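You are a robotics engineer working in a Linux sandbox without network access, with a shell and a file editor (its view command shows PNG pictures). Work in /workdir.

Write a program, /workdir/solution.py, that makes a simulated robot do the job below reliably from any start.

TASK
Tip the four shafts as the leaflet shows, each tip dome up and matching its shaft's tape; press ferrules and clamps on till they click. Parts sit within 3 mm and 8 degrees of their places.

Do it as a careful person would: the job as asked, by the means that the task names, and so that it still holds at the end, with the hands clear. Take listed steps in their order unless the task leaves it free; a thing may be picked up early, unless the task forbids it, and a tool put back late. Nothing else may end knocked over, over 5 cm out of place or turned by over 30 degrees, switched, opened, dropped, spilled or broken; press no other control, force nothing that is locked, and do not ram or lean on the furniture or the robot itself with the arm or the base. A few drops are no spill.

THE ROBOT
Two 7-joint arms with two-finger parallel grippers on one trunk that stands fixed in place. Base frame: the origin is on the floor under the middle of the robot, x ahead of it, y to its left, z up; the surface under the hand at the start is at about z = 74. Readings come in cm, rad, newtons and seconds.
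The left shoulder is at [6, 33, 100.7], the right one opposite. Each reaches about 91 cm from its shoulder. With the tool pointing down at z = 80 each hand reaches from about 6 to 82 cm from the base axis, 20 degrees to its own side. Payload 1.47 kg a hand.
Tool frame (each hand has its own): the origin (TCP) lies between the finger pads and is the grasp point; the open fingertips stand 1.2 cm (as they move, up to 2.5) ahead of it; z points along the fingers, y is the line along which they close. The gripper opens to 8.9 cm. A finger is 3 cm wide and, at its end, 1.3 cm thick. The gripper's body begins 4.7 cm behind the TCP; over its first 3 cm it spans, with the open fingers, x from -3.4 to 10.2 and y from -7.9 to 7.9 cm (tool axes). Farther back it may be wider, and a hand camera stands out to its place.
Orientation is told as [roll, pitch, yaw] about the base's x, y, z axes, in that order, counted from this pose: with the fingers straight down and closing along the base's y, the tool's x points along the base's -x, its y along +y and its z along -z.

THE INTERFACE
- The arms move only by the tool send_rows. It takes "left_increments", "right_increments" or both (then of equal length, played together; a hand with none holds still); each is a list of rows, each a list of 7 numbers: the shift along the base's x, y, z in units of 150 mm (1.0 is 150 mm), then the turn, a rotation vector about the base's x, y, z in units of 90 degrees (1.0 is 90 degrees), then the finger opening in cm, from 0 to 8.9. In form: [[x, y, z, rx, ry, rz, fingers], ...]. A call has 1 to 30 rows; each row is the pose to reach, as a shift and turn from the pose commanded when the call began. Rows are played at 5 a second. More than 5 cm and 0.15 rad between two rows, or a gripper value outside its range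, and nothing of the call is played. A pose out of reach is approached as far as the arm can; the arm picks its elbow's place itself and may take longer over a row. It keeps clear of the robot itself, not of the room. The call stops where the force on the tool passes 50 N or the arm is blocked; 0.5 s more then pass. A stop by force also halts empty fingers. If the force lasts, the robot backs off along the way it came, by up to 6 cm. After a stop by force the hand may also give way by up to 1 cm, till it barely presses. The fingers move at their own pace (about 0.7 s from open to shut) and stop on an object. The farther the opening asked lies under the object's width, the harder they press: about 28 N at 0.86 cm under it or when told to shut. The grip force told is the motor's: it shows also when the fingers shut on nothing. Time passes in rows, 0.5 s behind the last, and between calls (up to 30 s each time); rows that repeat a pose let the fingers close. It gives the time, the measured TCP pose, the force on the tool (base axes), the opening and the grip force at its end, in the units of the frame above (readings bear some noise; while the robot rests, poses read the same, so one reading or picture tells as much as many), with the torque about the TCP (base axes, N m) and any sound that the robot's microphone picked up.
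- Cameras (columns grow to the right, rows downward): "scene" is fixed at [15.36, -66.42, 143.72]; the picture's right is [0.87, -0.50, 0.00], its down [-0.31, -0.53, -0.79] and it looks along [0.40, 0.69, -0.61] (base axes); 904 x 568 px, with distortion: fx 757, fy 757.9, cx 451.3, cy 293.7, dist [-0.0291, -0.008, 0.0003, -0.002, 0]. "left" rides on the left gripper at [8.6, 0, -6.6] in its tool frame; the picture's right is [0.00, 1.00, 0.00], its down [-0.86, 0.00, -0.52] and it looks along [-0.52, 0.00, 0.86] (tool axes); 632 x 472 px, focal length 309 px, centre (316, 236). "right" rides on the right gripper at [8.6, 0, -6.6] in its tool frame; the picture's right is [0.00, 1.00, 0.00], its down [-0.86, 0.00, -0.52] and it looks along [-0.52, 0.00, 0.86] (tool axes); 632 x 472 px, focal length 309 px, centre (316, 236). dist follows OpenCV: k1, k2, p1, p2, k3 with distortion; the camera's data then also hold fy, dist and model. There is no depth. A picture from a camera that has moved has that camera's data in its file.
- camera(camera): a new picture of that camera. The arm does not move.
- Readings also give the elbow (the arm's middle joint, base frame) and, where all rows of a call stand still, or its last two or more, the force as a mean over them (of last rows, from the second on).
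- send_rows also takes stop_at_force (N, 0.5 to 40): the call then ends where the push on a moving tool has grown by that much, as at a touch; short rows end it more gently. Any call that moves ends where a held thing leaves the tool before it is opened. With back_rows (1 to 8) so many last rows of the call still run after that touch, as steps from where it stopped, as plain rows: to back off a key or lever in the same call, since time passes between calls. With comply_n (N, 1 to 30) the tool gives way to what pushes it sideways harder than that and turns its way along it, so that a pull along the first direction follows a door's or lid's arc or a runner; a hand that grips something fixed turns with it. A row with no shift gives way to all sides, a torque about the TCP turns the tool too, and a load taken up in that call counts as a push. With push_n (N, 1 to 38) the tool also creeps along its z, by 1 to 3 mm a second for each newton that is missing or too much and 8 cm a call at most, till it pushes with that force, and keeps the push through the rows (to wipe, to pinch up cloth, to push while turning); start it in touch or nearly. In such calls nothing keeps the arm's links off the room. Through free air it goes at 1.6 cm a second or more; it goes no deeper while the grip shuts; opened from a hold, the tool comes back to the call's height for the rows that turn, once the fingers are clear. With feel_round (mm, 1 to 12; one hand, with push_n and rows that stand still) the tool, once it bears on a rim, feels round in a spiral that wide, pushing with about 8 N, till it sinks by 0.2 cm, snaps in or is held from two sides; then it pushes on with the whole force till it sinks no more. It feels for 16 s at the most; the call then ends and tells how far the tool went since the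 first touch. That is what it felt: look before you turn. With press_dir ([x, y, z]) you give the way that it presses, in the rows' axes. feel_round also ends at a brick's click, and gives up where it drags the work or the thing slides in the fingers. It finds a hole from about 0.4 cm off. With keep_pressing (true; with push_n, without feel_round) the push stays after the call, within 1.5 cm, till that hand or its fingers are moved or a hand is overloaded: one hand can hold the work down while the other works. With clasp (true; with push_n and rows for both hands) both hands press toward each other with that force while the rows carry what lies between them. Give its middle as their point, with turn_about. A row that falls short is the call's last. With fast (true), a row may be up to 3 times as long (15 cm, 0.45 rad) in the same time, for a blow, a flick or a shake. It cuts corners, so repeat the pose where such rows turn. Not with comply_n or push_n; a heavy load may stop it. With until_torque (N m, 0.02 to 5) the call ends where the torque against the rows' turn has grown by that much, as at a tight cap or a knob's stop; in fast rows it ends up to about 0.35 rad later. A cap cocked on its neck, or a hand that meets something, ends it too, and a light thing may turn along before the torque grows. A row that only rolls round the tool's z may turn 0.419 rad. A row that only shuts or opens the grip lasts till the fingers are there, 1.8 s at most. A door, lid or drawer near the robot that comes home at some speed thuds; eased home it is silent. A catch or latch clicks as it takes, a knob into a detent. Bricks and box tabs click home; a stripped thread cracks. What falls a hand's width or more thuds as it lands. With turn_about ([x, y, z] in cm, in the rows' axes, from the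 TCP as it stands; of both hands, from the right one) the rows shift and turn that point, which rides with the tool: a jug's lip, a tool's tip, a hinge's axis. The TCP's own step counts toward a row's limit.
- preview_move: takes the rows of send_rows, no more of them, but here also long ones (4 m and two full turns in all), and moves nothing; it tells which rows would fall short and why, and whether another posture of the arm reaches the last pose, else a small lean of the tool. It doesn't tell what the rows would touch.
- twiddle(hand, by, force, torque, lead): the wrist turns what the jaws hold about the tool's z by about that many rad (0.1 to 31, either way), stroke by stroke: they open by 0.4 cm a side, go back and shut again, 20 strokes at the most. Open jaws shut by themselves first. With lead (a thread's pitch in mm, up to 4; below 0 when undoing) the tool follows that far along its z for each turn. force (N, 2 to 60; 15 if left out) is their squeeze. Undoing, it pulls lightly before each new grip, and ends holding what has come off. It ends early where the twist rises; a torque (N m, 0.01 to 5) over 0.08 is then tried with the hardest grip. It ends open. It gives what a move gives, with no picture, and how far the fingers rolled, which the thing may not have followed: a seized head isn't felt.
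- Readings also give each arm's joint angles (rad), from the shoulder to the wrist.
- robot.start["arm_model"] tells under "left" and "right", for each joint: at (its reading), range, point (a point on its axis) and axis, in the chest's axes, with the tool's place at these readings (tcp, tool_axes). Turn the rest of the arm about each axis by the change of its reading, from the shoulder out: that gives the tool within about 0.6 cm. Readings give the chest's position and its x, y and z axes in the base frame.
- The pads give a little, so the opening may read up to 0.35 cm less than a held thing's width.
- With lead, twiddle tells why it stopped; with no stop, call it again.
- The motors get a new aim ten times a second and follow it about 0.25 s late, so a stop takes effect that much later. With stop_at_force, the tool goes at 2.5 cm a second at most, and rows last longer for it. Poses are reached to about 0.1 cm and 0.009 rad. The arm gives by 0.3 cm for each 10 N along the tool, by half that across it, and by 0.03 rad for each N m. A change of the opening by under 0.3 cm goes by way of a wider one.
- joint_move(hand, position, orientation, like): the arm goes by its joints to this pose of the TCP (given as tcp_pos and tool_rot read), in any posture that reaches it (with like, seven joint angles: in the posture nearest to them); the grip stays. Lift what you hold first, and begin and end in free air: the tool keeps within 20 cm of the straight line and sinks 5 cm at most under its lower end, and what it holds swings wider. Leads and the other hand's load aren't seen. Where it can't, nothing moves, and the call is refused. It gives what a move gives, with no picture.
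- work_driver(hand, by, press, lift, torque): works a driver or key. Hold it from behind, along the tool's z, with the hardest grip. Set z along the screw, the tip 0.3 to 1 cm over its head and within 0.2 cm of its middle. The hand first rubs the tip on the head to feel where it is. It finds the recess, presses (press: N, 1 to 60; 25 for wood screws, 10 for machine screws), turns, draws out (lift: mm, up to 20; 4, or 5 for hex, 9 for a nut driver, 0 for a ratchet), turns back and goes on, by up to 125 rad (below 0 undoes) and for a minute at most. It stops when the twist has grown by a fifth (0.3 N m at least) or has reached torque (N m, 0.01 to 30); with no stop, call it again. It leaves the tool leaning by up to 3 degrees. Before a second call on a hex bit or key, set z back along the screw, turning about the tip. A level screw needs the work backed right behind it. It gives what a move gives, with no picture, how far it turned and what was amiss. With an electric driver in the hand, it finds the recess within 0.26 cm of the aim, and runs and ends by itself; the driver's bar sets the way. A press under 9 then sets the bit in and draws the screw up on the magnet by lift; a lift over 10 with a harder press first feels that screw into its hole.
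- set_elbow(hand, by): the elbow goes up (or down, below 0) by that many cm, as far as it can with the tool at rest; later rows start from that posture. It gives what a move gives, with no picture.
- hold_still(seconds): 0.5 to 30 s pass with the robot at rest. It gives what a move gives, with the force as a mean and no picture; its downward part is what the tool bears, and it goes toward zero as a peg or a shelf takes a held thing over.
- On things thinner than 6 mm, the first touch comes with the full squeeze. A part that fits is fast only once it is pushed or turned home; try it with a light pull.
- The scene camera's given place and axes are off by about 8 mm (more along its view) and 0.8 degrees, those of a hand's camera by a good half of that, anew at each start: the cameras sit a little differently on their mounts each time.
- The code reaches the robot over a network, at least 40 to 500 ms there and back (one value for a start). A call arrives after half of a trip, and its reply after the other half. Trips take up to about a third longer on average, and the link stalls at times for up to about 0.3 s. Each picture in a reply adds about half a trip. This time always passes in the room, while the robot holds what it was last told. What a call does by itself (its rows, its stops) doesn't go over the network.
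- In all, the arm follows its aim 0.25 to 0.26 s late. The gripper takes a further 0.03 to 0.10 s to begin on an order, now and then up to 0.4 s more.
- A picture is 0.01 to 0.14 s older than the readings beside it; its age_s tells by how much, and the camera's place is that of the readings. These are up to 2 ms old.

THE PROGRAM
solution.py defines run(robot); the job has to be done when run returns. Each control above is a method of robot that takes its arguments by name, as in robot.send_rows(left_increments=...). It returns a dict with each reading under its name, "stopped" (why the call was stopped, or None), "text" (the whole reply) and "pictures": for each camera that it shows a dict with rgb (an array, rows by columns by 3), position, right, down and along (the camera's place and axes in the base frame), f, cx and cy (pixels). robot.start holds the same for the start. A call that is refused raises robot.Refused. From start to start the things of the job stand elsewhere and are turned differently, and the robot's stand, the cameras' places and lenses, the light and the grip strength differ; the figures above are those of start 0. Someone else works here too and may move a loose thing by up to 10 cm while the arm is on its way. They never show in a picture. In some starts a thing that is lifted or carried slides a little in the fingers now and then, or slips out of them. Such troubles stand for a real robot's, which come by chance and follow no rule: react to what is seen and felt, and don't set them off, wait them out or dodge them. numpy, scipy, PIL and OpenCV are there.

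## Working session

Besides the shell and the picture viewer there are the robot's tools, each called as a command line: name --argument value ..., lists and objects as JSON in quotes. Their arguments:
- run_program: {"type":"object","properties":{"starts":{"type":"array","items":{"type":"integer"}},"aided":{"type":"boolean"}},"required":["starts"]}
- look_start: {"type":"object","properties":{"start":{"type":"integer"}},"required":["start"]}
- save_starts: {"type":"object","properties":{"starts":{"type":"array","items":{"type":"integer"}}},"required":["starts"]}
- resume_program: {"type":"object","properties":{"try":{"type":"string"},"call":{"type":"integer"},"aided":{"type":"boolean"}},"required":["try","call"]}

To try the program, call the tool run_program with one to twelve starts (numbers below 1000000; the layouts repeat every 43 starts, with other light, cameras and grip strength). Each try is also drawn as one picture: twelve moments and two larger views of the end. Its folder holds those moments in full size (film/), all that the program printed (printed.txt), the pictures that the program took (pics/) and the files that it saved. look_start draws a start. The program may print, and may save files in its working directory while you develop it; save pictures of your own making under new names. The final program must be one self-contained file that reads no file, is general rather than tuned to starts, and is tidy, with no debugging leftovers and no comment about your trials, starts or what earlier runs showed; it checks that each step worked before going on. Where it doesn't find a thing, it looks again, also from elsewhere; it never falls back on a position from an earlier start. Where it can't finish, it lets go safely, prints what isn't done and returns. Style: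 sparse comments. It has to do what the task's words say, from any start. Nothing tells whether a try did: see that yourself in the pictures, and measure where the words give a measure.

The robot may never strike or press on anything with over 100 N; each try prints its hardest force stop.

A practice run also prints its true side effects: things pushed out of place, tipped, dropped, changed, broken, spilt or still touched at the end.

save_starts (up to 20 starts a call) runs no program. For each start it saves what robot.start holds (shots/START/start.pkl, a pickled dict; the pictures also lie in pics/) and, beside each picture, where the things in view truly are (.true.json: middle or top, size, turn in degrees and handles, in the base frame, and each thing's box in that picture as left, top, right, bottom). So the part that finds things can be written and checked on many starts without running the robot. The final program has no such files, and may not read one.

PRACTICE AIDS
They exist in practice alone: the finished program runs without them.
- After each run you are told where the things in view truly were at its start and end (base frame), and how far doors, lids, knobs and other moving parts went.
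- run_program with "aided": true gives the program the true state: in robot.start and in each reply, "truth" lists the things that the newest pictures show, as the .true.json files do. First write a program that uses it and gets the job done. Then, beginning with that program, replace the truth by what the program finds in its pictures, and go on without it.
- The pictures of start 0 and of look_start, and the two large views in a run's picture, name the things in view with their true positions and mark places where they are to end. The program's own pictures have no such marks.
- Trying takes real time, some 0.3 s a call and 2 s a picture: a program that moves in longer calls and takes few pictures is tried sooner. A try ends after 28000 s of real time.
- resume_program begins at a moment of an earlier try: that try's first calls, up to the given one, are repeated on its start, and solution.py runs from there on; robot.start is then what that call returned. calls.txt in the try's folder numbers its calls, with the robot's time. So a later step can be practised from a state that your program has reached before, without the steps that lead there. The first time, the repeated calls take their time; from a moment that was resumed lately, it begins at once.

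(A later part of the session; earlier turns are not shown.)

```bash
cd /workdir; cat src/c_shapes.py src/d_space.py src/e_station.py
```

```text
class Shape:
    """A round body. Rims are (radius, height, facing), walls (radius, from, to); a rim that faces
    neither way is only a line round the body."""

    def __init__(self, radius, half, rims=None, walls=None):
        self.radius, self.half = radius, half
        self.rims = rims or [(radius, half, 1), (radius, -half, -1)]
        self.walls = walls or [(radius, -half, half)]

    def contour(self, eye, centres, axes):
        """Points on the edges seen from eye, steps along them, and which side is outside (0: neither)."""
        height = ((eye - centres) * axes).sum(1, keepdims=True)
        level = eye - centres - height * axes
        toward = unit(level)[:, None]
        beside = np.cross(axes[:, None], toward)
        centres, axes, pieces = centres[:, None], axes[:, None], []
        share = np.linspace(-1, 1, 21)[1::2]

        def graze(radius):
            return np.arccos(np.minimum(1, radius / (np.linalg.norm(level, axis=1, keepdims=True) + 1e-9)))

        def spoke(angle):
            return np.cos(angle)[..., None] * toward + np.sin(angle)[..., None] * beside

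        for radius, at, facing in self.rims:
            near, open_to_eye = graze(radius), facing * (height - at) > 0
            arcs = [(near * share, near, facing * ~open_to_eye)]
            if facing:
                arcs.append((np.pi + (np.pi - near) * share, (np.pi - near) * open_to_eye, facing * open_to_eye))
            for angle, span, outline in arcs:
                pieces.append((centres + at * axes + radius * spoke(angle), spoke(angle + np.pi / 2) * (0.2 * radius * span[..., None]),
                               -outline * np.ones_like(angle)))
        for (radius, low, high), side in itertools.product(self.walls, (1, -1)):
            at = low + (high - low) * (np.arange(5)[:, None] + 0.5) / 5
            points = centres + at * axes + radius * spoke(side * graze(radius))
            pieces.append((points, axes * np.full((5, 1), (high - low) / 5), np.full(points.shape[:2], -side)))
        return [np.concatenate(column, 1) for column in zip(*pieces)]


FERRULE = Shape(0.64, 0.935)
TIP = Shape(0.675, 0.34)
DOME = 0.12
CLAMP = Shape(1.03, 2.3, [(1.0, 2.2, 1), (1.03, 1.29, 0), (1.03, -1.47, 0), (1.03, -2.32, -1)], [(1.03, 1.29, 2.12), (1.03, -2.32, -1.47)])
SHAFT = Shape(0.64, 0, [(0.39, 7.1, 1), (0.64, 5.7, 0), (0.64, 4.2, 0), (0.64, 3.0, 0)], [(0.39, 6.2, 7.1), (0.64, 3.0, 5.7)])
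FERRULED_SHAFT = Shape(0.64, 0, [(0.64, 7.75, 1), (0.64, 5.7, 0), (0.64, 4.2, 0), (0.64, 3.0, 0)], [(0.64, 3.0, 7.7)])
TIPPED_SHAFT = Shape(0.64, 0, [(0.64, 5.7, 0), (0.64, 4.2, 0), (0.64, 3.0, 0)], [(0.64, 3.0, 7.2)])
SHAFT_FOOT = Shape(0.64, 0, [(0.64, 4.2, 0), (0.64, 3.0, 0)], [(0.64, 3.0, 4.8)])


def shape_of(kind):
    return {"ferrule": FERRULE, "clamp": CLAMP}.get(kind, TIP)


def agreement(views, contour_for, kind=None):
    sums = np.sum([view.match(contour_for(view), kind) for view in views], 0)
    return sums[0] / (sums[1] + 20)


def shape_score(views, shape, centres, axes=UP, kind=None):
    axes = unit(axes) + 0 * centres
    return agreement(views, lambda view: shape.contour(view.eye, centres, axes), kind)
class Solid:
    """A box, or a cylinder along its own z."""

    def __init__(self, centre, half, axes=np.eye(3), rounded=False):
        self.centre, self.half, self.axes, self.rounded = np.array(centre, float), np.array(half, float), axes, rounded
        self.span = np.abs(axes) @ self.half

    def distance(self, points):
        d = np.abs((points - self.centre) @ self.axes)
        d = np.stack([np.hypot(d[:, 0], d[:, 1]), d[:, 2]], 1) - self.half[1:] if self.rounded else d - self.half
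        return np.linalg.norm(np.maximum(d, 0), axis=1) + np.minimum(d.max(1), 0)

    def hit(self, eye, rays):
        """How far along each ray from the eye the solid's box begins; 999 where it is missed."""
        start, rays = ((eye - self.centre) @ self.axes).astype(np.float32), rays @ self.axes.astype(np.float32) + 1e-9
        near, far = 0, 999
        for k in range(3):
            ends = [(side * float(self.half[k]) - start[k]) / rays[..., k] for side in (-1, 1)]
            near, far = np.maximum(near, np.minimum(*ends)), np.minimum(far, np.maximum(*ends))
        return np.where(near < far, near, 999).astype(np.float32)


def clearance(points, solids, cap=1.0):
    """The least distance from the points to any solid, up to cap."""
    least, low, high = cap, points.min(0), points.max(0)
    for solid in solids:
        reach = solid.span + max(least, 0)
        if (solid.centre - reach < high).all() and (solid.centre + reach > low).all():
            near = points[points[:, 2] < solid.centre[2] + reach[2]]
            near = near[(np.abs(near - solid.centre) < reach).all(1)]
            if len(near):
                least = min(least, solid.distance(near).min())
    return least


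def box_skin(x, y, z, spacing):
    lines = [np.linspace(low, high, int(np.ceil((high - low) / spacing)) + 1) for low, high in (x, y, z)]
    skin = np.ones([len(line) for line in lines], bool)
    skin[1:-1, 1:-1, 1:-1] = False
    return np.stack(np.meshgrid(*lines, indexing="ij"), -1)[skin]


FINGER_SKIN = np.vstack([box_skin((-1.5, 1.5), (0, 1.3), (-4, 0), 0.4), box_skin((-1.5, 1.5), (0, 2.8), (-6.5, -4), 0.8)])
BODY_SKIN = np.vstack([
    box_skin((-1.5, 1.5), (-7.9, 7.9), (-8, -4.4), 1.0), box_skin((-3.5, 3.5), (-5.3, 5.3), (-8, -4.7), 1.0),
    box_skin((-5.6, 4.5), (-5.3, 5.3), (-19, -7.7), 1.5), box_skin((6.8, 10.4), (-2, 2), (-9.5, -4.7), 1.0),
    box_skin((4.5, 9), (-1, 1), (-15, -9), 1.5), box_skin((-8, 8), (-8, 8), (-31, -19), 3.0)])
REACH = 69.0


def finger_points(pose, opening):
    finger = FINGER_SKIN + [0, opening / 2, finger_reach(opening)]
    return pose[:3] + np.vstack([finger, finger * [1, -1, 1]]) @ tool_axes(*pose[3:]).T


def body_points(pose):
    return pose[:3] + BODY_SKIN @ tool_axes(*pose[3:]).T


def strain(hand, pose):
    """The distance from the shoulder to the wrist."""
    return np.linalg.norm(pose[:3] - 24.7 * tool_axes(*pose[3:])[:, 2] - [6, 33 * hand.left, 100.7])
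TABLE = 74.0
SHAFT_OFFSETS = np.array([-10.5, -3.5, 3.5, 10.5])
OWN_WIDTH = 17.3
RACK_HALF = np.array([3.1, 15.0, 1.5])
BOARD_HALF = np.array([7.0, 10.8, 0.5])
RIDGE_AT, RIDGE_HALF = np.array([-5.0, 0.0, 1.35]), np.array([0.6, 10.0, 0.35])
# A shaft's stack counts its ferrule, tip and clamp; these are the heights of its top.
STACK_TOPS = (7.1, 7.75, 8.55, 9.6)
PEGS = [(np.array([u, v, 1.3]), radius) for u, radius in ((-0.2, 0.33), (4.8, 0.6)) for v in (-8.1, -2.7, 2.7, 8.1)]


def spot_rack(views):
    """The middle and yaw of the rack: four dark tapes in a row on a strip of pale wood."""
    cell = 0.2
    xs, ys = np.arange(25, 85, cell), np.arange(-42, 42, cell)
    ground = np.stack(np.meshgrid(xs, ys, [TABLE + 3.4], indexing="ij"), -1)[:, :, 0]
    seen = np.array([view.sees(ground) for view in views])
    red = np.array([np.log(view.colour(ground)[..., 0] + 0.08) for view in views])
    red = blur(((red * seen).sum(0) / (seen.sum(0) + 1e-3)).astype(np.float32), 1)

    def at(u, v, yaw):
        dx, dy, _ = turn(yaw) @ [u, v, 0] / cell
        return cv2.warpAffine(red, np.float32([[1, 0, -dy], [0, 1, -dx]]), red.shape[::-1], borderMode=cv2.BORDER_REPLICATE)

    best = (0.25, None, None)
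    for yaw in np.arange(-30, 31, 1.5):
        wood = np.sort([at(-0.8, v + side, yaw) for v in SHAFT_OFFSETS for side in (-3, -1.8, 1.8, 3)], 0)[2]
        score = wood - np.sort([at(-0.4, v, yaw) for v in SHAFT_OFFSETS], 0)[2:].mean(0)
        i, j = np.unravel_index(score.argmax(), score.shape)
        if score[i, j] > best[0]:
            best = (score[i, j], np.array([xs[i], ys[j], TABLE]), yaw)
    return best[1:]


def rim_of(half, count):
    """Points round the top of a box, and the steps between them."""
    corners = np.array([[-1, -1, 1], [1, -1, 1], [1, 1, 1], [-1, 1, 1]]) * half
    steps = (np.roll(corners, -1, 0) - corners) / count
    return (corners + steps * (np.arange(count) + 0.5)[:, None, None]).reshape(-1, 3), np.tile(steps, (count, 1))


def placed(points, poses):
    """The points under each of the poses (x, y, z, yaw)."""
    return np.einsum("sij,pj->spi", Rotation.from_euler("z", poses[:, 3:], degrees=True).as_matrix(), points) + poses[:, None, :3]


class Station:
    """The rack with its shafts, the loose board before it and the leaflet behind it."""

    def __init__(self, middle, yaw):
        self.place(np.array([*middle, yaw]))
        self.board = np.array([*self.point(-13.1, 0), yaw])
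        self.slid, self.leaflet, self.tapes, self.stacks = np.zeros(3), 8.0, [], [0, 0, 0, 0]

    def place(self, pose):
        self.middle, self.axes, self.table, self.yaw = pose[:3], turn(pose[3]), pose[2], pose[3]
        self.shafts = placed(np.outer(SHAFT_OFFSETS, [0, 1, 0]), pose[None])[0]

    def fit_shafts(self, views):
        def in_row(poses):
            feet = placed(np.outer(SHAFT_OFFSETS, [0, 1, 0]), poses)
            return shape_score(views, SHAFT, feet.reshape(-1, 3)).reshape(-1, 4).mean(1)

        fits = [maximise(in_row, [*self.middle, self.yaw], [0.25, 0.25, 0.15, 0.7], 12) for _ in range(2)]
        pose, self.quality = max(fits, key=lambda fit: fit[1])
        if abs(pose[2] - TABLE) < 0.3:
            pose[2] = TABLE
        self.place(pose)
        self.board[2] = self.table

    def needs(self, shaft):
        """The parts that a shaft still lacks, in their order."""
        return ["ferrule", self.tapes[shaft], "clamp"][self.stacks[shaft]:]

    def wanted(self):
        return [kind for shaft in range(4) for kind in self.needs(shaft)]

    def top(self, shaft):
        return self.shafts[shaft] + STACK_TOPS[self.stacks[shaft]] * UP

    def is_on(self, shaft, point):
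        return np.linalg.norm((point - self.shafts[shaft])[:2]) < 1.8 and point[2] > self.table + 5.8

    def point(self, u, v, height=0.0):
        return self.middle + self.axes @ [u, v, height]

    def local(self, points):
        return (points - self.middle) @ self.axes

    def on_board(self, point):
        return self.board[:3] + turn(self.board[3]) @ point

    def fit_board(self, views):
        rim, rim_steps = rim_of(BOARD_HALF, 16)
        ridge, ridge_steps = rim_of(RIDGE_HALF, 8)
        rim = rim + [0, 0, BOARD_HALF[2]]
        points, steps = np.vstack([rim, ridge + RIDGE_AT]), np.vstack([rim_steps, ridge_steps])
        outward = unit(np.cross(rim_steps, UP))
        greens = [blur(view.rgb[..., 1], 2) for view in views]

        def contrast(poses):
            total = 0
            for (view, green), gap in itertools.product(zip(views, greens), (0.3, 1.0, 2.0)):
                inside, outside = (view.project(placed(rim + side * gap * outward, poses)) for side in (-1, 1))
                seen = sample(view.clear, inside) * sample(view.clear, outside)
                total = total + (seen * (sample(green, inside) - sample(green, outside))).mean(1)
            return total

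        def edges(poses):
            contour = placed(points, poses), placed(steps, poses * [0, 0, 0, 1]), None
            return agreement(views, lambda view: contour)

        rough, _ = max((maximise(contrast, self.board, [reach, 2 * reach, 0, 4 * reach], 12) for reach in (0.5, 2)), key=lambda fit: fit[1])
        self.board, _ = maximise(edges, rough, [0.15, 0.15, 0, 0.6], 12)

    def fit_leaflet(self, views):
        """How far behind the shafts the white of the leaflet begins."""
        back = np.arange(7, 12, 0.2)
        ground = np.array([[self.point(u, v) for v in range(-14, 15, 2)] for u in back])
        seen = sum(view.sees(ground) for view in views) + 1e-3
        white = sum(view.sees(ground) * sample(view.likeness("ferrule"), view.project(ground)) for view in views) / seen
        self.leaflet = back[np.argmax(np.append((white > 0.5).sum(1)[:-1] >= 3, True))] - 0.4

    def read_tapes(self, views):
        fits = np.zeros((4, 4))
        for (k, foot), view in itertools.product(enumerate(self.shafts), views):
            level = (view.eye - foot) * [1, 1, 0]
            tape = foot + 0.64 * unit(level) + np.outer([3.4, 3.6, 3.8], UP)
            if np.linalg.norm(level) > 0.4 * (view.eye - foot)[2]:
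                fits[k] += [(view.sees(tape) * sample(view.likeness(colour), view.project(tape))).sum() for colour in TIP_COLOURS]
        order = max(itertools.permutations(range(4)), key=lambda order: fits[range(4), order].sum())
        self.tapes = [TIP_COLOURS[k] for k in order]

    def board_colour(self, views):
        spots = np.array([self.on_board([u, v, 1]) for u in np.arange(-3.5, 6, 0.5) for v in np.arange(-9.5, 10, 0.5)])
        return np.median(np.vstack([view.colour(spots)[view.sees(spots) > 0.99] for view in views]), 0)

    def board_solids(self):
        axes = turn(self.board[3])
        return ([Solid(self.on_board([0, 0, BOARD_HALF[2]]), BOARD_HALF, axes), Solid(self.on_board(RIDGE_AT), RIDGE_HALF, axes)]
                + [Solid(self.on_board(at), [radius, radius, 0.3], rounded=True) for at, radius in PEGS])

    def shaft_solids(self):
        return [Solid(foot, [1.1 if stack == 3 else 0.7] * 2 + [STACK_TOPS[stack]], rounded=True) for foot, stack in zip(self.shafts, self.stacks)]

    def blinds(self):
        return [Solid(self.point(0, 0, RACK_HALF[2]), RACK_HALF, self.axes)] + self.board_solids()[:2]

    def yards(self, left, right):
        """The neighbours' places on either side, up to these heights."""
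        return [Solid(self.point(0, side * (OWN_WIDTH + 30)), [28, 30, height], self.axes) for side, height in ((1, left), (-1, right))]

    def fixed_solids(self):
        leaning = self.axes @ Rotation.from_euler("y", 30, degrees=True).as_matrix()
        return ([Solid(self.point(0, 0, -5), [60, 80, 5], self.axes), Solid(self.point(0, 0, RACK_HALF[2]), RACK_HALF, self.axes),
                 Solid(self.point(self.leaflet, 0) + leaning @ [5, 0, 15.5], [5, 70, 15.5], leaning)]
                + [Solid(self.point(-3.3, v, 1.5), [0.3, 0.6, 0.6], self.axes) for v in (-13.6, 13.6)])
```

```bash
cd /workdir; cat src/f_parts.py src/g_bench.py
```

```text
RING = np.array([turn(angle)[:2, 0] for angle in range(0, 360, 30)])
DISC = np.array([spot for spot in itertools.product(np.linspace(-1, 1, 21), repeat=2) if np.hypot(*spot) <= 1])


class Part:
    """A loose part. Its axis points to the end that belongs on top, where that is known."""

    def __init__(self, kind, centre, axis, score):
        self.kind, self.centre, self.axis, self.score = kind, centre, axis, score
        self.shape = shape_of(kind)
        self.known_way = False

    @property
    def lean(self):
        return np.degrees(np.arccos(np.clip(self.axis[2], -1, 1)))

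    @property
    def bottom(self):
        return self.centre[2] - drop(self.shape, self.axis)

    def solid(self):
        side = unit(np.cross(self.axis, [0.6, 0.8, 0.1]))
        half = [self.shape.radius, self.shape.radius, self.shape.half + (DOME if self.shape is TIP else 0)]
        return Solid(self.centre, half, np.column_stack([side, np.cross(self.axis, side), self.axis]), rounded=True)

    def disc(self, spots, end):
        """Points on an end face, from spots on the unit disc."""
        return self.centre + np.column_stack([self.shape.radius * spots, np.full(len(spots), end * self.shape.half)]) @ self.solid().axes.T

    def skin(self):
        return np.vstack([self.disc(RING, end) for end in (-1, 0, 1)])

    def moved(self, rotation, shift):
        part = Part(self.kind, rotation @ self.centre + shift, rotation @ self.axis, self.score)
        part.known_way = self.known_way
        return part


def drop(shape, axes):
    """How far below its middle a body reaches."""
    return shape.half * np.abs(axes[..., 2]) + shape.radius * np.hypot(axes[..., 0], axes[..., 1])


def find_seeds(views, station, kind, count, near=None, reach=0.0):
    """The places where the views agree on a blob of the part's colour, strongest first."""
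    cell, size = 0.2, shape_of(kind).radius
    us, vs, heights = np.arange(-26, station.leaflet + 2, cell), np.arange(-30, 30, cell), np.arange(0.5, 5.8, 0.4)
    if reach:
        us, vs = (middle + np.arange(-reach - 2, reach + 2, cell) for middle in station.local(near)[:2])
        heights = np.arange(max(near[2] - station.table - 2, 0.5), near[2] - station.table + 2.2, 0.4)
    grid = station.middle + np.stack(np.meshgrid(heights, us, vs, indexing="ij"), -1)[..., [1, 2, 0]] @ station.axes.T
    total = seen = 0
    for view in views:
        both = sample(np.dstack([view.likeness(kind) * view.clear, view.clear]), view.project(grid))
        total, seen = total + both[..., 0], seen + both[..., 1]
    mean = (total / np.maximum(seen, 2.5)).astype(np.float32)
    strength = np.array([blur(level, 0.4 * size / cell) - blur(level, 1.6 * size / cell) for level in mean])
    for foot in station.shafts:
        strength[(np.linalg.norm((grid - foot)[..., :2], axis=-1) < 1.3) & (grid[..., 2] < foot[2] + 6.3)] = 0
    strength[:, us > station.leaflet - 0.4] = 0
    if reach:
        strength[:, np.linalg.norm((grid[0] - near)[..., :2], axis=-1) > reach] = 0
    seeds = []
    while len(seeds) < count and strength.max() > 0.1:
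        seeds.append(grid.reshape(-1, 3)[strength.argmax()])
        strength[:, np.linalg.norm((grid[0] - seeds[-1])[..., :2], axis=-1) < 1.8 * size] = 0
    return seeds


def evidence(views, station, kind, poses, slips=None):
    """How much outline the views bear out for each pose, less a little for hovering in the air."""
    shape, axes = shape_of(kind), unit(poses[:, 3:6])
    total = size = 0
    for k, view in enumerate(views):
        scale = view.focal / np.linalg.norm(view.eye - poses[:, :3].mean(0))
        borne, shown = view.match(shape.contour(view.eye, poses[:, :3], axes), kind, 0 if slips is None else scale * slips[:, k, None])
        total, size = total + borne - 0.3 * shown, size + scale * (7 * shape.radius + 4 * shape.half) * (1.4 if shape is CLAMP else 1)
    hover = np.abs((poses[:, 2] - drop(shape, axes))[:, None] - station.table - [0, 1, 1.65, 3]).min(1)
    return total / size - 0.06 * np.clip(hover - 0.1, 0, 0.4)


def judged(views, kind, pose):
    return Part(kind, pose[:3], unit(pose[3:6]), shape_score(views, shape_of(kind), pose[None, :3], pose[3:6], kind)[0])


def fit_part(views, station, kind, seed):
    """The pose of a part near the seed that best explains the views."""
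    shape = shape_of(kind)
    views = [view for view in views if view.sees(seed) > 0.5]
    if len(views) < 2:
        return Part(kind, seed, UP, 0.0)
    blobs = [blur(view.likeness(kind), 0.4 * shape.radius * view.focal / np.linalg.norm(view.eye - seed)) for view in views]
    inset = max(shape.half - 0.5, 0.2)

    def filled(poses):
        spine = poses[:, None, :3] + np.array([[-inset], [0], [inset]]) * unit(poses[:, None, 3:])
        return np.mean([sample(blob, view.project(spine)) for view, blob in zip(views, blobs)], (0, 2))

    def score(poses):
        return evidence(views, station, kind, poses) + 0.1 * np.minimum(filled(poses) - 0.5, 0)

    axes = rng.standard_normal((6000, 3))
    axes[:1000] *= [0, 0, 1]
    axes[1000:3000] *= [1, 1, 0]
    axes = unit(axes)
    poses = np.hstack([seed + inset * rng.uniform(-1.3, 1.3, (6000, 1)).clip(-1, 1) * axes + 0.25 * rng.standard_normal(axes.shape), axes])
    fill, fits = filled(poses), []
    spread = np.array([0.15, 0.15, 0.2] + [0.1 / shape.half ** 0.7] * 3)
    for family, free, tries in ((slice(0, 1000), [0, 0, 0], 1), (slice(1000, 3000), [1, 1, 0], 1), (slice(3000, None), [1, 1, 1], 2)):
        some = poses[family][np.argsort(-fill[family])[:250]]
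        scores = score(some)
        for _ in range(tries):
            start = some[scores.argmax()]
            fits.append(maximise(score, start, spread * [1, 1, 1, *free], 9, 70))
            scores[np.abs(some[:, 3:] @ start[3:]) > 0.9] -= 0.1
    pose, _ = max(fits, key=lambda fit: fit[1])
    return judged(views, kind, maximise(score, [*pose[:3], *unit(pose[3:])], [0.05] * 6, 8, 70)[0])


def refine_part(views, station, part):
    """Fits the pose anew from close views, each of which may be a little out of register."""
    def score(poses):
        slips = poses[:, 6:].reshape(len(poses), -1, 2)
        return evidence(views, station, part.kind, poses, slips) - 1.2 * (slips ** 2).mean((1, 2))

    def polish(pose, reach, rounds):
        return maximise(score, pose, reach * np.array([0.1] * 3 + [0.15 / part.shape.half ** 0.5] * 3 + [0.04] * 2 * len(views)), rounds, 140)

    starts = [part.axis] + ([unit(part.axis + 0.6 * turn(yaw)[0]) for yaw in (0, 90, 180, 270)] if part.shape is TIP else [-part.axis])
    pose, _ = max((polish([*part.centre, *axis] + [0, 0] * len(views), 1, 9) for axis in starts), key=lambda fit: fit[1])
    pose, _ = polish(pose, 0.4, 10)
    for view, slip in zip(views, pose[6:].reshape(-1, 2)):
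        view.centre = view.centre + slip * view.focal / np.linalg.norm(view.eye - pose[:3])
    return judged(views, part.kind, pose)


def end_faces(views, part, end):
    """The log brightness over one end of the part, in each view that shows it."""
    face = part.disc(0.76 * DISC, end)
    return [np.log(view.colour(face).max(1) + 0.02) for view in views
            if end * unit(view.eye - part.centre) @ part.axis > 0.35 and view.sees(face).mean() > 0.95]


def dome_shading(faces):
    """How much a tip's face darkens toward its rim: about 0.035 on a dome, and nothing on the flat."""
    terms = np.column_stack([(DISC ** 2).sum(1), DISC, np.ones(len(DISC))])
    return -np.median([np.linalg.lstsq(terms, face, rcond=None)[0][0] for face in faces])


def find_top(views, part, guess):
    """Turns the part's axis to the end that belongs on top: a tip's dome, or the closed end of the others."""
    votes = []
    for end in (1, -1):
        faces = end_faces(views, part, end)
        if faces and part.shape is not TIP:
            votes.append(end * np.clip(0.06 - np.median([np.median(np.abs(face - np.median(face))) for face in faces]), -0.06, 1))
        elif faces and end * part.axis[2] > 0.5:
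            votes.append(end * (dome_shading(faces) - 0.008))
    note("  top votes", part.kind, part.axis, np.array(votes) * 100)  # DEV
    part.known_way = bool(votes)
    if (sum(votes) if votes else part.axis @ guess) < 0:
        part.axis = -part.axis


def has_its_colour(views, part):
    points = np.vstack([part.disc(0.7 * RING, end) for end in ((-0.75, 0.75) if part.shape is CLAMP else (0,))])
    share = max(np.average(sample(view.likeness(part.kind), view.project(points)), weights=view.sees(points) + 1e-6) for view in views)
    note("  colour", part.kind, round(share, 2))  # DEV
    return share > (0.12 if part.shape is FERRULE else 0.45)
OVERVIEWS = [((30, 12, 114), 0, -5), ((32, 0, 110), 0, 0), ((34, -10, 114), 25, -10)]
# Close views, as the hand's tilt, how far above the picture's middle the part shows, and its distance.
CLOSE_VIEWS = [(20, 11, 14.5), (10, 10, 16.5), (0, 8, 19.5), (-15, 5, 22)]
SURE = {"ferrule": 0.5, "clamp": 0.4}
LAYER = 6.2


class Bench:
    """What is known of the work place, and how the hands get about it and look at it."""

    def __init__(self, robot):
        self.hands = [Hand(robot, "right"), Hand(robot, "left")]
        self.hand = self.station = None
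        self.parts, self.doubtful, self.clutter = [], [], []
        # Places of finds that were no parts, of grasps that failed, and of things that came in the way.
        self.strangers, self.blocked, self.alarms = [], [], []

    def solids(self, without=None):
        station = self.station
        return (station.fixed_solids() + station.board_solids() + station.shaft_solids()
                + [part.solid() for part in self.parts if part is not without])

    def airspace(self):
        """What a hand on its way keeps clear of: the fixed things, and a layer that covers all loose ones."""
        station = self.station
        layers = [Solid(station.point(0, 0), [28, 80, LAYER], station.axes)] + station.yards(7, 7)
        return station.fixed_solids() + station.shaft_solids() + layers + [part.solid() for part in self.perched()]

    def perched(self):
        """The loose parts that sit on a shaft."""
        return [part for part in self.parts if any(self.station.is_on(shaft, part.centre) for shaft in range(4))]

    def hand_points(self, pose, openings=()):
        hand = self.hand
        points = [finger_points(pose, opening)[::3] for opening in (hand.width, *openings)] + [body_points(pose)]
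        if hand.grasp:
            points.append(hand.grasp.load.moved(tool_axes(*pose[3:]), pose[:3]).skin())
        return np.vstack(points)

    def above(self, pose):
        """The pose raised until the hand and its load are over all loose things."""
        return pose + [0, 0, max(self.station.table + LAYER + 0.7 - self.hand_points(pose)[:, 2].min(), 2.0), 0, 0]

    def is_free(self, pose, solids, openings=()):
        return clearance(self.hand_points(pose, openings), solids, 0.6) >= 0.6

    def rise(self, openings=()):
        """Goes straight up until the hand is over everything, also with its fingers at these openings."""
        hand, solids = self.hand, self.airspace()
        height = next((height for height in np.arange(0, 14, 0.5) if self.is_free(hand.pose + [0, 0, height, 0, 0], solids, openings)), 6)
        if height:
            hand.follow([hand.pose + [0, 0, height, 0, 0]], step=1.5, hold=0)

    def open_to(self, width):
        if width != self.hand.width:
            self.rise(np.linspace(self.hand.width, width, 5)[1:])
            self.hand.grip(width)

    def route(self, goal, start=None):
        """The lowest clear path up, across and down to the goal, or None."""
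        start = self.hand.pose if start is None else start
        solids, hub = self.airspace(), self.station.point(-11, 0)
        for rise, by_hub in sorted(itertools.product((0, 1, 2, 4, 6, 8, 11, 15, 20), (False, True)), key=lambda way: way[0] + 7 * way[1]):
            level = max(start[2], goal[2]) + rise
            places = [(start, start)] + [(hub, start), (hub, goal)] * by_hub + [(goal, goal)]
            across = [np.array([*place[:2], level, *attitude[3:]]) for place, attitude in places]
            if all(self.is_free(pose, solids) for pose in between(across[0], across, 2, 10)):
                return across + [goal]
        return None

    def try_travel(self, goal):
        self.hand.trim()
        path = self.route(goal) if strain(self.hand, goal) < REACH else None
        if not path or not self.hand.can_follow(path):
            return False
        self.hand.move(path, hold=2)
        return True

    def travel(self, goal):
        if not self.try_travel(goal):
            raise Trouble("no way to the next place")

    def park(self, hand):
        x, y, z, yaw, tilt = hand.pose
        lift, level = (90, 100) if self.station else (112, 112)
        hand.move([[x, y, max(z, lift), yaw, tilt], [min(x, 42), y, max(z, level), yaw, tilt], [30, 48 * hand.left, 112, 60 * hand.left, 0]])

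    def use(self, hand):
        if hand is not self.hand:
            if self.hand:
                self.park(self.hand)
            self.hand = hand
            hand.grip(OPEN)
        if not hand.ready:
            self.get_ready()

    def overview(self, shift):
        hand, pictures = self.hand, []
        for (x, y, z), yaw, tilt in OVERVIEWS:
            hand.follow([camera_pose(np.array([x, y * hand.left, z]) + shift, yaw * hand.left, tilt)], hold=2)
            pictures.append(hand.picture())
        return pictures

    def find_rack(self):
        hand = self.hand = self.hands[0]
        for shift in ([0, 0, 0], [6, 0, 0], [0, 8, 2], [0, -8, 2]):
            pictures = self.overview(shift)
            fit_mount(hand, pictures)
            middle, yaw = spot_rack([View(picture, hand) for picture in pictures])
            if middle is not None:
                self.station = Station(middle, yaw)
                return
        raise Trouble("the rack was not found")

    def get_ready(self):
        """Calibrates the hand's camera while it looks the place over."""
        hand = self.hand
        pictures = self.overview([0, 0, 0])
        survey = self.survey_pictures(0)
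        fit_mount(hand, pictures + survey)
        views = [View(picture, hand) for picture in survey]
        align(views)
        if not self.station.tapes:
            self.station.fit_shafts(views)
        self.station.fit_board(views)
        hand.gains = BOARD_COLOUR / self.station.board_colour(views)
        hand.ready = True
        note("ready", hand.side, hand.mount * [1, 1, 1, 57, 57, 57], hand.gains, len(survey), self.station.middle, self.station.quality, self.station.board)  # DEV
        self.take_stock(survey)

    def survey_pictures(self, spread):
        hand, station, pictures = self.hand, self.station, []
        places = [(u, v) for k, v in enumerate(np.array([-15, -5, 5, 15]) * (1 + 0.35 * spread) * -hand.left) for u in (-18, -2)[::1 - k % 2 * 2]]
        for u, v in places:
            for pull, yaw in itertools.product((0, 4, 8, 12), hand.left * np.array([90, 120, 60, 150, 30, 0])):
                eye = station.point(u + spread, v, 25)
                eye = eye + pull * unit(([6, 33 * hand.left, 0] - eye) * [1, 1, 0])
                toward = turn(yaw)[:, 0] @ (station.point(-10, 0.1 * spread * v) - eye)
                pose = camera_pose(eye, yaw, np.clip(-27 + 0.9 * toward, -45, 10))
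                if self.is_free(pose, self.airspace()) and self.try_travel(pose):
                    pictures.append(hand.picture())
                    break
        return pictures

    def survey(self, spread=0):
        self.open_to(OPEN)
        self.take_stock(self.survey_pictures(spread))

    def take_stock(self, pictures):
        """Finds the board, the loose parts and the neighbours' things in the pictures of a survey."""
        station = self.station
        views = [View(picture, self.hand) for picture in pictures]
        points, _ = align(views)
        station.fit_board(views)
        if not station.tapes:
            station.fit_leaflet(views)
            station.read_tapes(views)
        for view in views:
            view.hide_behind(station.blinds())
        wanted, self.parts, self.doubtful = station.wanted(), self.perched(), []
        for part in self.parts:
            if part.kind in wanted:
                wanted.remove(part.kind)
        found = [fit_part(views, station, kind, seed) for kind in dict.fromkeys(wanted)
                 for seed in find_seeds(views, station, kind, wanted.count(kind) + 4)]
        for part in sorted(found, key=lambda part: -self.promise(part)):
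            taken = station.shaft_solids() + [other.solid() for other in self.parts]
            if part.score > 0.33 and clearance(part.centre[None], taken) > 0.3:
                (self.parts if part.kind in wanted else self.doubtful).append(part)
                if part.kind in wanted:
                    wanted.remove(part.kind)
        local = station.local(points)
        foreign = points[(np.abs(local[:, 1]) > OWN_WIDTH) & (local[:, 2] > 0.5) & (local[:, 2] < 7) & (local[:, 0] < station.leaflet - 1)]
        self.clutter = [point for point in foreign if (np.linalg.norm(foreign - point, axis=1) < 0.8).sum() > 2]
        note("stock", station.tapes, station.leaflet, station.board, len(self.clutter), "missing", wanted, *[f"\n   {p.kind} {p.centre} {p.lean:.0f} {p.score:.2f}" + "?" * (p in self.doubtful) for p in self.parts + self.doubtful])  # DEV

    def promise(self, part):
        """How likely a find is to be one of the job's parts."""
        abroad = abs(self.station.local(part.centre)[1]) > OWN_WIDTH
        mistaken = any(kind == part.kind and np.linalg.norm(part.centre - place) < 1 for kind, place in self.strangers)
        return part.score - SURE.get(part.kind, 0.45) - 0.15 * abroad - 0.3 * mistaken

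    def close_view(self, part, taken):
        """A close picture of the part from a side that adds to the views taken, or None."""
        hand, skin = self.hand, part.skin()
        blockers = self.solids(part)[1:]
        blockers += [Solid(point, [0.4] * 3) for point in self.clutter if 1.2 < part.solid().distance(point[None])[0] < 6]
        options = []
        for yaw, (tilt, up, distance) in itertools.product(range(-30, 300, 15), CLOSE_VIEWS):
            yaw, sight = yaw * hand.left, np.radians(CAMERA_PITCH - up)
            toward = tool_axes(yaw, tilt) @ [-np.sin(sight), 0, np.cos(sight)]
            alike = max([toward @ unit(part.centre - view.eye) for view in taken], default=0.6)
            end_on = abs(toward @ part.axis) if 50 < part.lean < 130 and len(taken) != 1 else 0
            travel = abs(yaw - hand.pose[3]) / 600 + max(abs(yaw * hand.left - 100) - 100, 0) / 150
            options.append(((distance - 14) / 25 + 3 * max(alike - 0.6, 0) + travel - end_on, (part.centre - distance * toward, yaw, tilt)))

        def hidden(option):
            pose = camera_pose(*option)
            if strain(hand, pose) > REACH or not self.is_free(pose, self.airspace()):
                return np.inf
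            return 2 * np.mean(np.min([solid.hit(option[0], skin - option[0]) for solid in blockers], 0) < 0.96)

        for _, option in itertools.islice(cheapest(options, hidden), 6):
            if self.try_travel(camera_pose(*option)):
                view = hand.look()
                view.hide_behind(self.station.blinds() + [other.solid() for other in self.parts if other is not part])
                return view
        return None

    def inspect(self, part):
        """Measures the part from close by, following it if it has moved a little; False if it is not there."""
        self.open_to(OPEN)
        views, seen = [], part
        for _ in range(5):
            view = self.close_view(seen, views)
            if not view:
                break
            views.append(view)
            if len(views) < 3:
                continue
            seeds = [seen.centre] + find_seeds(views, self.station, part.kind, 1, seen.centre, 2.2)
            fits = [fit_part(views, self.station, part.kind, seed) for seed in seeds]
            seen = refine_part(views, self.station, max(fits, key=lambda fit: fit.score))
            find_top(views, seen, part.axis)
            note("inspect", len(views), seen.kind, seen.centre, seen.axis, round(seen.lean), round(seen.score, 2), seen.known_way, truth_near(seen.centre))  # DEV
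            if seen.score < 0.3:
                break
            if seen.score > SURE.get(part.kind, 0.45) - 0.05 and (seen.known_way or seen.shape is TIP):
                break
        abroad = abs(self.station.local(seen.centre)[1]) > OWN_WIDTH
        if seen is part or seen.score < SURE.get(part.kind, 0.45) - (0.02 if abroad else 0.11) or not has_its_colour(views, seen):
            return False
        part.centre, part.axis, part.score, part.known_way = seen.centre, seen.axis, seen.score, seen.known_way
        return True
```

```bash
cd /workdir; cat src/h_grasp.py src/i_handle.py
```

```text
TILTS = (-60, 30)
# How high above an upright part's foot the fingertips may hold it for fitting, best first.
GRIP_HEIGHTS = {"ferrule": (0.85, 1.2), "clamp": (3.0,)}


class Grasp:
    """A hold on a part whose middle lies across (along the tool's x) and depth behind the fingertips.

    swing is the change of tilt with which the part is then set down."""

    def __init__(self, part, yaw, tilt, across, depth, spare, swing=0.0, width=None):
        self.part, self.swing, self.width = part, swing, width or 2 * part.shape.radius
        self.opening = self.width + spare
        self.pose = np.array([*(part.centre - tool_axes(yaw, tilt) @ [across, 0, finger_reach(self.width) - depth]), yaw, tilt])
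        self.gap = drop(part.shape, part.axis) - finger_drop(tilt, across, depth)

    def load(self):
        """The part in the tool's frame."""
        axes = tool_axes(*self.pose[3:])
        return self.part.moved(axes.T, -axes.T @ self.pose[:3])


def finger_drop(tilt, across, depth):
    """How far below a held part's middle the fingers reach."""
    c, s = np.cos(np.radians(tilt)), np.sin(np.radians(tilt))
    return depth * c - across * s + 1.5 * abs(s)


def awkward(hand, yaw):
    return max(abs(yaw * hand.left - 100) - 100, 0) / 100 + abs(yaw - hand.pose[3]) / 1500


def reaches(hand, point):
    return strain(hand, np.array([*(point + 2.5 * UP), 0, 0])) < REACH - 1.5


def fitting_grasps(hand, part):
    """Holds from straight above on an upright part, each with its cost."""
    heights = GRIP_HEIGHTS.get(part.kind, (0.25,))
    for yaw, across, height, spare in itertools.product(range(-30, 300, 10), (0, 0.45, -0.45, 0.85, -0.85, 1.1, -1.1), heights, (1.5, 0.8)):
        cost = awkward(hand, yaw * hand.left) + across ** 2 + height - heights[0] + 0.4 * (1.5 - spare)
        yield cost, Grasp(part, yaw * hand.left, 0, across, part.shape.half - height, spare)


def moving_grasps(hand, part, turning):
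    """Holds by which a part can be set down elsewhere: as it lies, or turned toward upright."""
    shape = part.shape
    if part.lean < 10 or part.lean > 170:
        yaws = [hand.left * yaw for yaw in range(-30, 300, 15)]
    else:
        yaws = [hand.unwound(heading(part.axis) + flip) for flip in (0, 180)]
    if part.lean > 130:
        finals = {90: 0, 100: 0.1, 105: 0.3} if shape is TIP else {90: 0, 100: 0.3}
    else:
        finals = {0: 0, 15: 0.1, 25: 0.25, 35: 0.5} if shape is TIP else {0: 0, 7: 0.2} if shape is CLAMP else {0: 0, 7: 0.1, 14: 0.3}
    walls = np.concatenate([np.arange(low + 0.03, high, 0.06) for _, low, high in shape.walls])
    across, depth = (grid.ravel() for grid in np.meshgrid(np.arange(-3, 3.01, 0.1), np.arange(-2.2, 3, 0.1)))
    for yaw, tilt in itertools.product(yaws, np.arange(TILTS[0], TILTS[1] + 1, 5)):
        lean = np.degrees(np.arctan2(-part.axis @ turn(yaw)[:, 0], part.axis[2]))
        swings = {np.sign(lean) * final - lean: cost for final, cost in finals.items()} if turning else {0: abs(tilt) / 60}
        if turning and part.lean > 170:
            swings.update({-swing: cost for swing, cost in swings.items()})
        swings = {swing: cost for swing, cost in swings.items() if TILTS[0] - 3 <= tilt + swing <= TILTS[1] + 3}
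        if not swings:
            continue
        axis = part.axis @ tool_axes(yaw, tilt)
        back = depth[:, None] - walls * axis[2]
        inside = np.minimum(1.5 - np.abs(across[:, None] + walls * axis[0]), np.minimum(back, 3 - back))
        held = 0.06 * ramp(inside, 0, 0.35).sum(1) / (0.45 if shape is TIP else 0.7)
        gap = drop(shape, part.axis) - finger_drop(tilt, across, depth)
        for swing, cost in swings.items():
            fall = finger_drop(tilt + swing, across, depth) - drop(shape, tool_axes(yaw, tilt + swing) @ axis)
            cost = (cost + awkward(hand, yaw) + 3 * (1 - np.minimum(held, 1)) ** 2 + 1.5 * np.maximum(fall + 0.1, 0)
                    + 0.03 * np.abs(across) + (max(abs(tilt + 10), abs(tilt + swing + 10)) / 90) ** 2)
            for least, spare in itertools.product((0.05, 0.35, 1.1), (1.5, 0.8)):
                k = np.where((gap > least) & (held > 0.3) & (fall < 0.7), cost, np.inf).argmin()
                if gap[k] > least and held[k] > 0.3 and fall[k] < 0.7:
                    yield cost[k] + 0.4 * (1.5 - spare), Grasp(part, yaw, tilt, across[k], depth[k], spare, swing)
    if not turning and abs(part.lean - 90) < 12:
        for flip, across, depth, spare in itertools.product((90, 270), (0, 0.7, -0.7, 1.1, -1.1), (0.4, 0.0), (1.5, 0.8)):
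            yaw = hand.unwound(heading(part.axis) + flip)
            yield 1.2 - depth + across ** 2 + awkward(hand, yaw), Grasp(part, yaw, 0, across, depth, spare, width=2 * shape.half)


class Planner(Bench):
    """Chooses grasps and places that the room and the arm allow."""

    def crowding(self, pose, opening, floor, solids):
        """What it costs that the hand comes near things; infinite if it would touch them."""
        if strain(self.hand, pose) > REACH:
            return np.inf
        fingers = finger_points(pose, opening)
        room = clearance(fingers, [solid for solid in solids if solid.centre[2] + solid.span[2] > floor[2] + 0.3], 0.8)
        if room < 0.12:
            return np.inf
        body = body_points(pose)
        room = min(room, clearance(body, solids, 1.1) - 0.3)
        if room < 0.12:
            return np.inf
        points, station = np.vstack([fingers[::2], body]), self.station
        posts = [Solid([*point[:2], station.table], [0.3, 0.3, point[2] - station.table], rounded=True)
                 for point in self.clutter if np.linalg.norm((point - pose[:3])[:2]) < 16 and np.linalg.norm((point - floor)[:2]) > 1.4]
        trespass = -0.4 * max(clearance(points, station.yards(2, 7), 0), -3) + 2 * (0.5 - max(clearance(points, posts, 0.5), -0.3))
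        return 2.5 * (0.8 - room) ** 2 + trespass

    def clear_grasps(self, part, options, solids=None):
        solids, floor = solids or self.solids(part), np.array([*part.centre[:2], part.bottom])
        tried = [yaw for place, yaw in self.blocked if np.linalg.norm(place - part.centre) < 0.8]

        def surcharge(grasp):
            again = sum(abs(np.cos(np.radians(yaw - grasp.pose[3]))) ** 8 for yaw in tried)
            return self.crowding(grasp.pose, grasp.opening, floor, solids) + again

        return cheapest(options, surcharge)

    def can_grip(self, part, solids, turning_only=False):
        """Whether the part could be taken from among these solids."""
        options = list(fitting_grasps(self.hand, part) if part.lean < 10 else moving_grasps(self.hand, part, True))
        if not turning_only:
            options += moving_grasps(self.hand, part, False)
        return next(self.clear_grasps(part, options, solids), (np.inf,))[0] < (2.5 if turning_only else 4)

    def way_to(self, goal, start=None):
        """A path to the goal that ends with a straight descent, or None."""
        path = self.route(self.above(goal), start)
        return path and path + [goal]

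    def first_in_reach(self, grasps):
        for cost, grasp in itertools.islice(grasps, 0, 60, 5):
            path = self.way_to(grasp.pose)
            if path and self.hand.can_follow(path):
                note("plan", round(cost, 2), grasp.pose, grasp.load.centre, grasp.opening)  # DEV
                return grasp
        return None

    def free_spots(self, solids):
        """The level places with the most room round them, each with its cost."""
        station, spots = self.station, []
        for u, v in itertools.product(np.arange(-19, -4, 0.9), np.arange(-14.4, 14.5, 0.9)):
            spot = station.point(u, v)
            inside = (BOARD_HALF - np.abs((spot - station.board[:3]) @ turn(station.board[3])))[:2].min()
            if inside > 1.6 or inside < -1.6:
                spot[2] += 1.0 * (inside > 0)
                above = [solid for solid in solids if solid.centre[2] + solid.span[2] > spot[2] + 0.3]
                room = clearance(spot + np.outer([0.4, 1.5, 3, 4.5], UP), above, 3.2)
                if room > 1.8:
                    remote = sum(not reaches(hand, spot) for hand in self.hands)
                    spots.append((3.2 - room + 0.01 * abs(v) + 0.3 * (inside < 0) + remote, spot))
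        return sorted(spots, key=lambda spot: spot[0])[:80]

    def places(self, grasp, solids, spots):
        """Poses at which the held part rests on a free spot, best first, with the part as it then lies."""
        hand, tilt, options = self.hand, grasp.pose[4] + grasp.swing, []
        for yaw in hand.left * np.arange(-30, 300, 15):
            laid = grasp.load.moved(tool_axes(yaw, tilt), 0)
            sink = max(-laid.bottom, -finger_points(np.array([0, 0, 0, yaw, tilt]), grasp.width)[:, 2].min())
            cost = awkward(hand, yaw) + 0.8 * (1 + laid.axis @ self.station.axes[:, 0]) * (50 < laid.lean < 130)
            options += [(cost + room, (np.array([*(spot - laid.centre)[:2], spot[2] + sink, yaw, tilt]), spot)) for room, spot in spots]
        for _, (pose, spot) in cheapest(options, lambda option: self.crowding(option[0], grasp.width + 1.5, option[1], solids)):
            laid = grasp.load.moved(tool_axes(*pose[3:]), pose[:3])
            laid.axis = UP if laid.lean < 50 else -UP if laid.lean > 130 else unit(laid.axis * [1, 1, 0])
            laid.centre[2] = spot[2] + drop(laid.shape, laid.axis)
            yield pose, laid

    def plan_move(self, part, turning, shun=()):
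        """A grasp, and a pose at which to let go with the part as it then lies; or None."""
        solids, tried = self.solids(part), []
        spots = self.free_spots(solids + list(shun))
        for cost, grasp in self.clear_grasps(part, moving_grasps(self.hand, part, turning)):
            if any(np.abs([*(grasp.pose - other.pose)[3:], grasp.swing - other.swing]).max() < 8 for other in tried):
                continue
            tried.append(grasp)
            if len(tried) > 8 or cost > 4:
                break
            path = self.way_to(grasp.pose)
            if not path or not self.hand.can_follow(path):
                continue
            for pose, laid in itertools.islice(self.places(grasp, solids, spots), 0, 60, 6):
                onward = (shun or self.can_grip(laid, solids, True)) and self.way_to(pose, grasp.pose)
                if onward and self.hand.can_follow(path[-3:] + onward):
                    note("plan move", turning, round(cost, 2), grasp.pose, grasp.load.centre, "gap", round(grasp.gap, 2), grasp.swing, pose, laid.centre, laid.axis)  # DEV
                    return grasp, (pose, laid)
        return None

    def plan_slide(self, part):
        """The smallest shift of the board that lets the fingers get at the part, or None."""
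        station = self.station
        board, found = station.board, None
        for length, (u, v) in itertools.product((1.8, 2.6), ((-1, 0), (0, 1), (0, -1), (1, 0))):
            shift = station.axes @ [u, v, 0] * length
            station.board = board + [*shift, 0]
            u, v, _ = (station.slid + shift) @ station.axes
            if found is None and -2.8 < u < 0.3 and abs(v) < 2.8 and self.can_grip(part, self.solids(part)):
                found = shift
        station.board = board
        return found
def sight_part(view, part, reach):
    """Where the view shows a part of known height and attitude, and how surely."""
    def score(shifts):
        return shape_score([view], part.shape, part.centre + shifts, part.axis, part.kind) - 0.02 * (shifts ** 2).sum(1) / reach ** 2

    shift, value = max((maximise(score, np.zeros(3), [spread, spread, 0], 10) for spread in (reach / 3, reach)), key=lambda fit: fit[1])
    return part.centre + shift, value


class Handler(Planner):
    """Takes parts and sets them down."""

    def is_intruded(self, view, pose):
        """Whether a clamp that is not known of shows where the hand is about to go."""
        points = np.vstack([finger_points(pose, self.hand.width + 1)[::5], body_points(pose)])
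        points = points[points[:, 2] < self.station.table + LAYER - 0.6]
        if len(points) < 20 or any(np.linalg.norm(place - pose[:3]) < 2 for place in self.alarms):
            return False
        known = [part.solid() for part in self.parts] + self.station.shaft_solids()
        hidden = np.min([Solid(box.centre, box.half + 0.4, box.axes).hit(view.eye, points - view.eye) for box in known], 0) < 999
        orange = view.sees(points) * sample(view.likeness("clamp"), view.project(points)) > 0.5
        note("  intruder", round((orange & ~hidden).mean(), 3))  # DEV
        return (orange & ~hidden).mean() > 0.03

    def approach(self, pose, height):
        """Comes down on the pose as far as this height over it, watching and feeling for things in the way."""
        hand = self.hand
        self.travel(self.above(pose))
        if self.is_intruded(hand.look(), pose):
            self.alarms.append(pose[:3])
            raise Trouble("something has come in the way")
        hand.trim()
        hand.move([[*pose[:2], *hand.pose[2:]]], hold=0)
        if hand.pose[2] > pose[2] + height + 0.1 and hand.lower(hand.pose[2] - pose[2] - height, step=0.5):
            raise Trouble("the hand met something")

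    def take(self, grasp):
        """Grips the part and lifts it a little."""
        hand, part = self.hand, grasp.part
        self.blocked.append((part.centre, grasp.pose[3]))
        self.open_to(grasp.opening)
        self.approach(grasp.pose, 2 * drop(part.shape, part.axis) - grasp.gap + 0.6)
        view = hand.look()
        view.hide_behind(self.station.blinds())
        centre, score = sight_part(view, part, 0.3)
        note("hover", centre - part.centre, round(score, 2), view.tcp - hand.pose[:3], truth_near(part.centre))  # DEV
        if score < 0.25 or np.linalg.norm(centre - part.centre) > 0.6:
            raise Trouble("the part is not where it was")
        hand.shift([*(grasp.pose[:3] + centre - part.centre - view.tcp)[:2], -0.2], hold=0)
        hand.trim()
        if hand.lower(hand.pose[2] - grasp.pose[2], step=0.3):
            if hand.pose[2] > grasp.pose[2] + 0.4:
                raise Trouble("the fingers met something")
            hand.shift(0.1 * UP)
        width = hand.grip(grasp.width - 0.6)
        note("  grip", width, hand.read("gripper_force"), hand.read("force"), round(hand.read("tcp_pos")[2] - grasp.pose[2], 2))  # DEV
        if abs(width - grasp.width + 0.05) > 0.25 or hand.read("gripper_force") < 6:
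            hand.grip(grasp.opening)
            raise Trouble("the grip missed")
        self.blocked.pop()
        self.parts.remove(part)
        hand.grasp, hand.held_width, hand.snapped = grasp, width, False
        hand.shift(1.5 * UP, step=0.5, hold=0)
        self.check_hold()

    def holds(self):
        return self.hand.grasp is not None and self.hand.opening > self.hand.held_width - 0.25

    def check_hold(self):
        if not self.holds():
            raise Trouble("the part slipped out")

    def let_go(self, rise):
        hand = self.hand
        hand.grip(hand.held_width + 0.4)
        hand.grip(hand.held_width + 1.2)
        hand.grasp = None
        hand.shift(rise * UP, step=1.0, hold=0)

    def set_down(self, planned=None):
        """Puts the held part on a free spot."""
        hand, solids = self.hand, self.solids()
        others = itertools.islice(self.places(hand.grasp, solids, self.free_spots(solids)), 0, 600, 15)
        occupied = []
        for pose, laid in itertools.chain([planned] if planned else [], others):
            if any(np.linalg.norm(laid.centre - spot) < 4 for spot in occupied) or not self.try_travel(self.above(pose)):
                continue
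            self.check_hold()
            hand.trim()
            touched = hand.lower(hand.pose[2] - pose[2] - 0.8, step=0.5) or hand.lower(1.4)
            note("  set down", touched, hand.pose - pose)  # DEV
            if hand.pose[2] < pose[2] + 1.0 or len(occupied) > 1:
                hand.shift(0.1 * UP, hold=0)
                self.parts.append(laid)
                return self.let_go(2 * laid.shape.half + 1)
            occupied.append(laid.centre)
        raise Trouble("no place to set the part down")

    def move_part(self, part, turning, shun=()):
        """Sets the part down on a free spot; False if no way to do so was found."""
        plan = self.plan_move(part, turning, shun)
        if plan:
            self.take(plan[0])
            self.set_down(plan[1])
        return bool(plan)

    def slide_board(self, shift):
        """Draws the board by its ridge."""
        hand, station = self.hand, self.station
        ridge = station.board_solids()[1]
        solids, options = [solid for solid in self.solids() if not np.allclose(solid.centre, ridge.centre)], []
        for v, flip in itertools.product(np.arange(-8, 8.1, 1), (0, 180)):
            piece = Part("ridge", station.on_board(RIDGE_AT + [0, v, 0]), UP, 0)
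            grasp = Grasp(piece, hand.unwound(station.board[3] + 90 + flip), 0, 0, 0.1, 1.5, width=2 * RIDGE_HALF[0])
            options.append((0.1 * abs(v) + awkward(hand, grasp.pose[3]), grasp))
        grasp = self.first_in_reach(cheapest(options, lambda grasp: self.crowding(grasp.pose, grasp.opening, grasp.part.centre - 0.35 * UP, solids)))
        if not grasp:
            raise Trouble("no way to grip the board")
        self.open_to(grasp.opening)
        self.approach(grasp.pose, 0)
        width = hand.grip(grasp.width - 0.6)
        note("slide", shift, width, hand.read("force"))  # DEV
        if abs(width - grasp.width) < 0.3:
            station.slid = station.slid + shift
            hand.follow([hand.pose + [*shift, 0, 0]], step=0.2, stop_at_force=12)
        hand.grip(grasp.opening)
        self.survey()

    def make_room(self, part):
        """Moves a neighbouring part or the board out of the fingers' way; False if that would not help."""
        if self.can_grip(part, self.solids(part)):
            return False
        fixed = self.station.fixed_solids() + self.station.board_solids() + self.station.shaft_solids()
        near = sorted((other for other in self.parts if other is not part), key=lambda other: clearance(other.skin(), [part.solid()], 20))[:4]
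        if not self.can_grip(part, fixed) and part.bottom < self.station.table + 0.5:
            parts, self.parts = self.parts, []
            shift = self.plan_slide(part)
            self.parts = parts
            if shift is not None:
                self.slide_board(shift)
            return shift is not None
        helpful = [other for other in near if self.can_grip(part, fixed + [third.solid() for third in near if third is not other])]
        shun = [Solid(part.centre, [5, 5, 8], rounded=True)]
        for other in helpful + [other for other in near if other not in helpful]:
            note("make room", other.kind, other.centre)  # DEV
            if not self.inspect(other):
                raise Trouble("a part is not where it was")
            if (other.lean > 10 and self.move_part(other, True, shun)) or self.move_part(other, False, shun):
                return True
        return False
```

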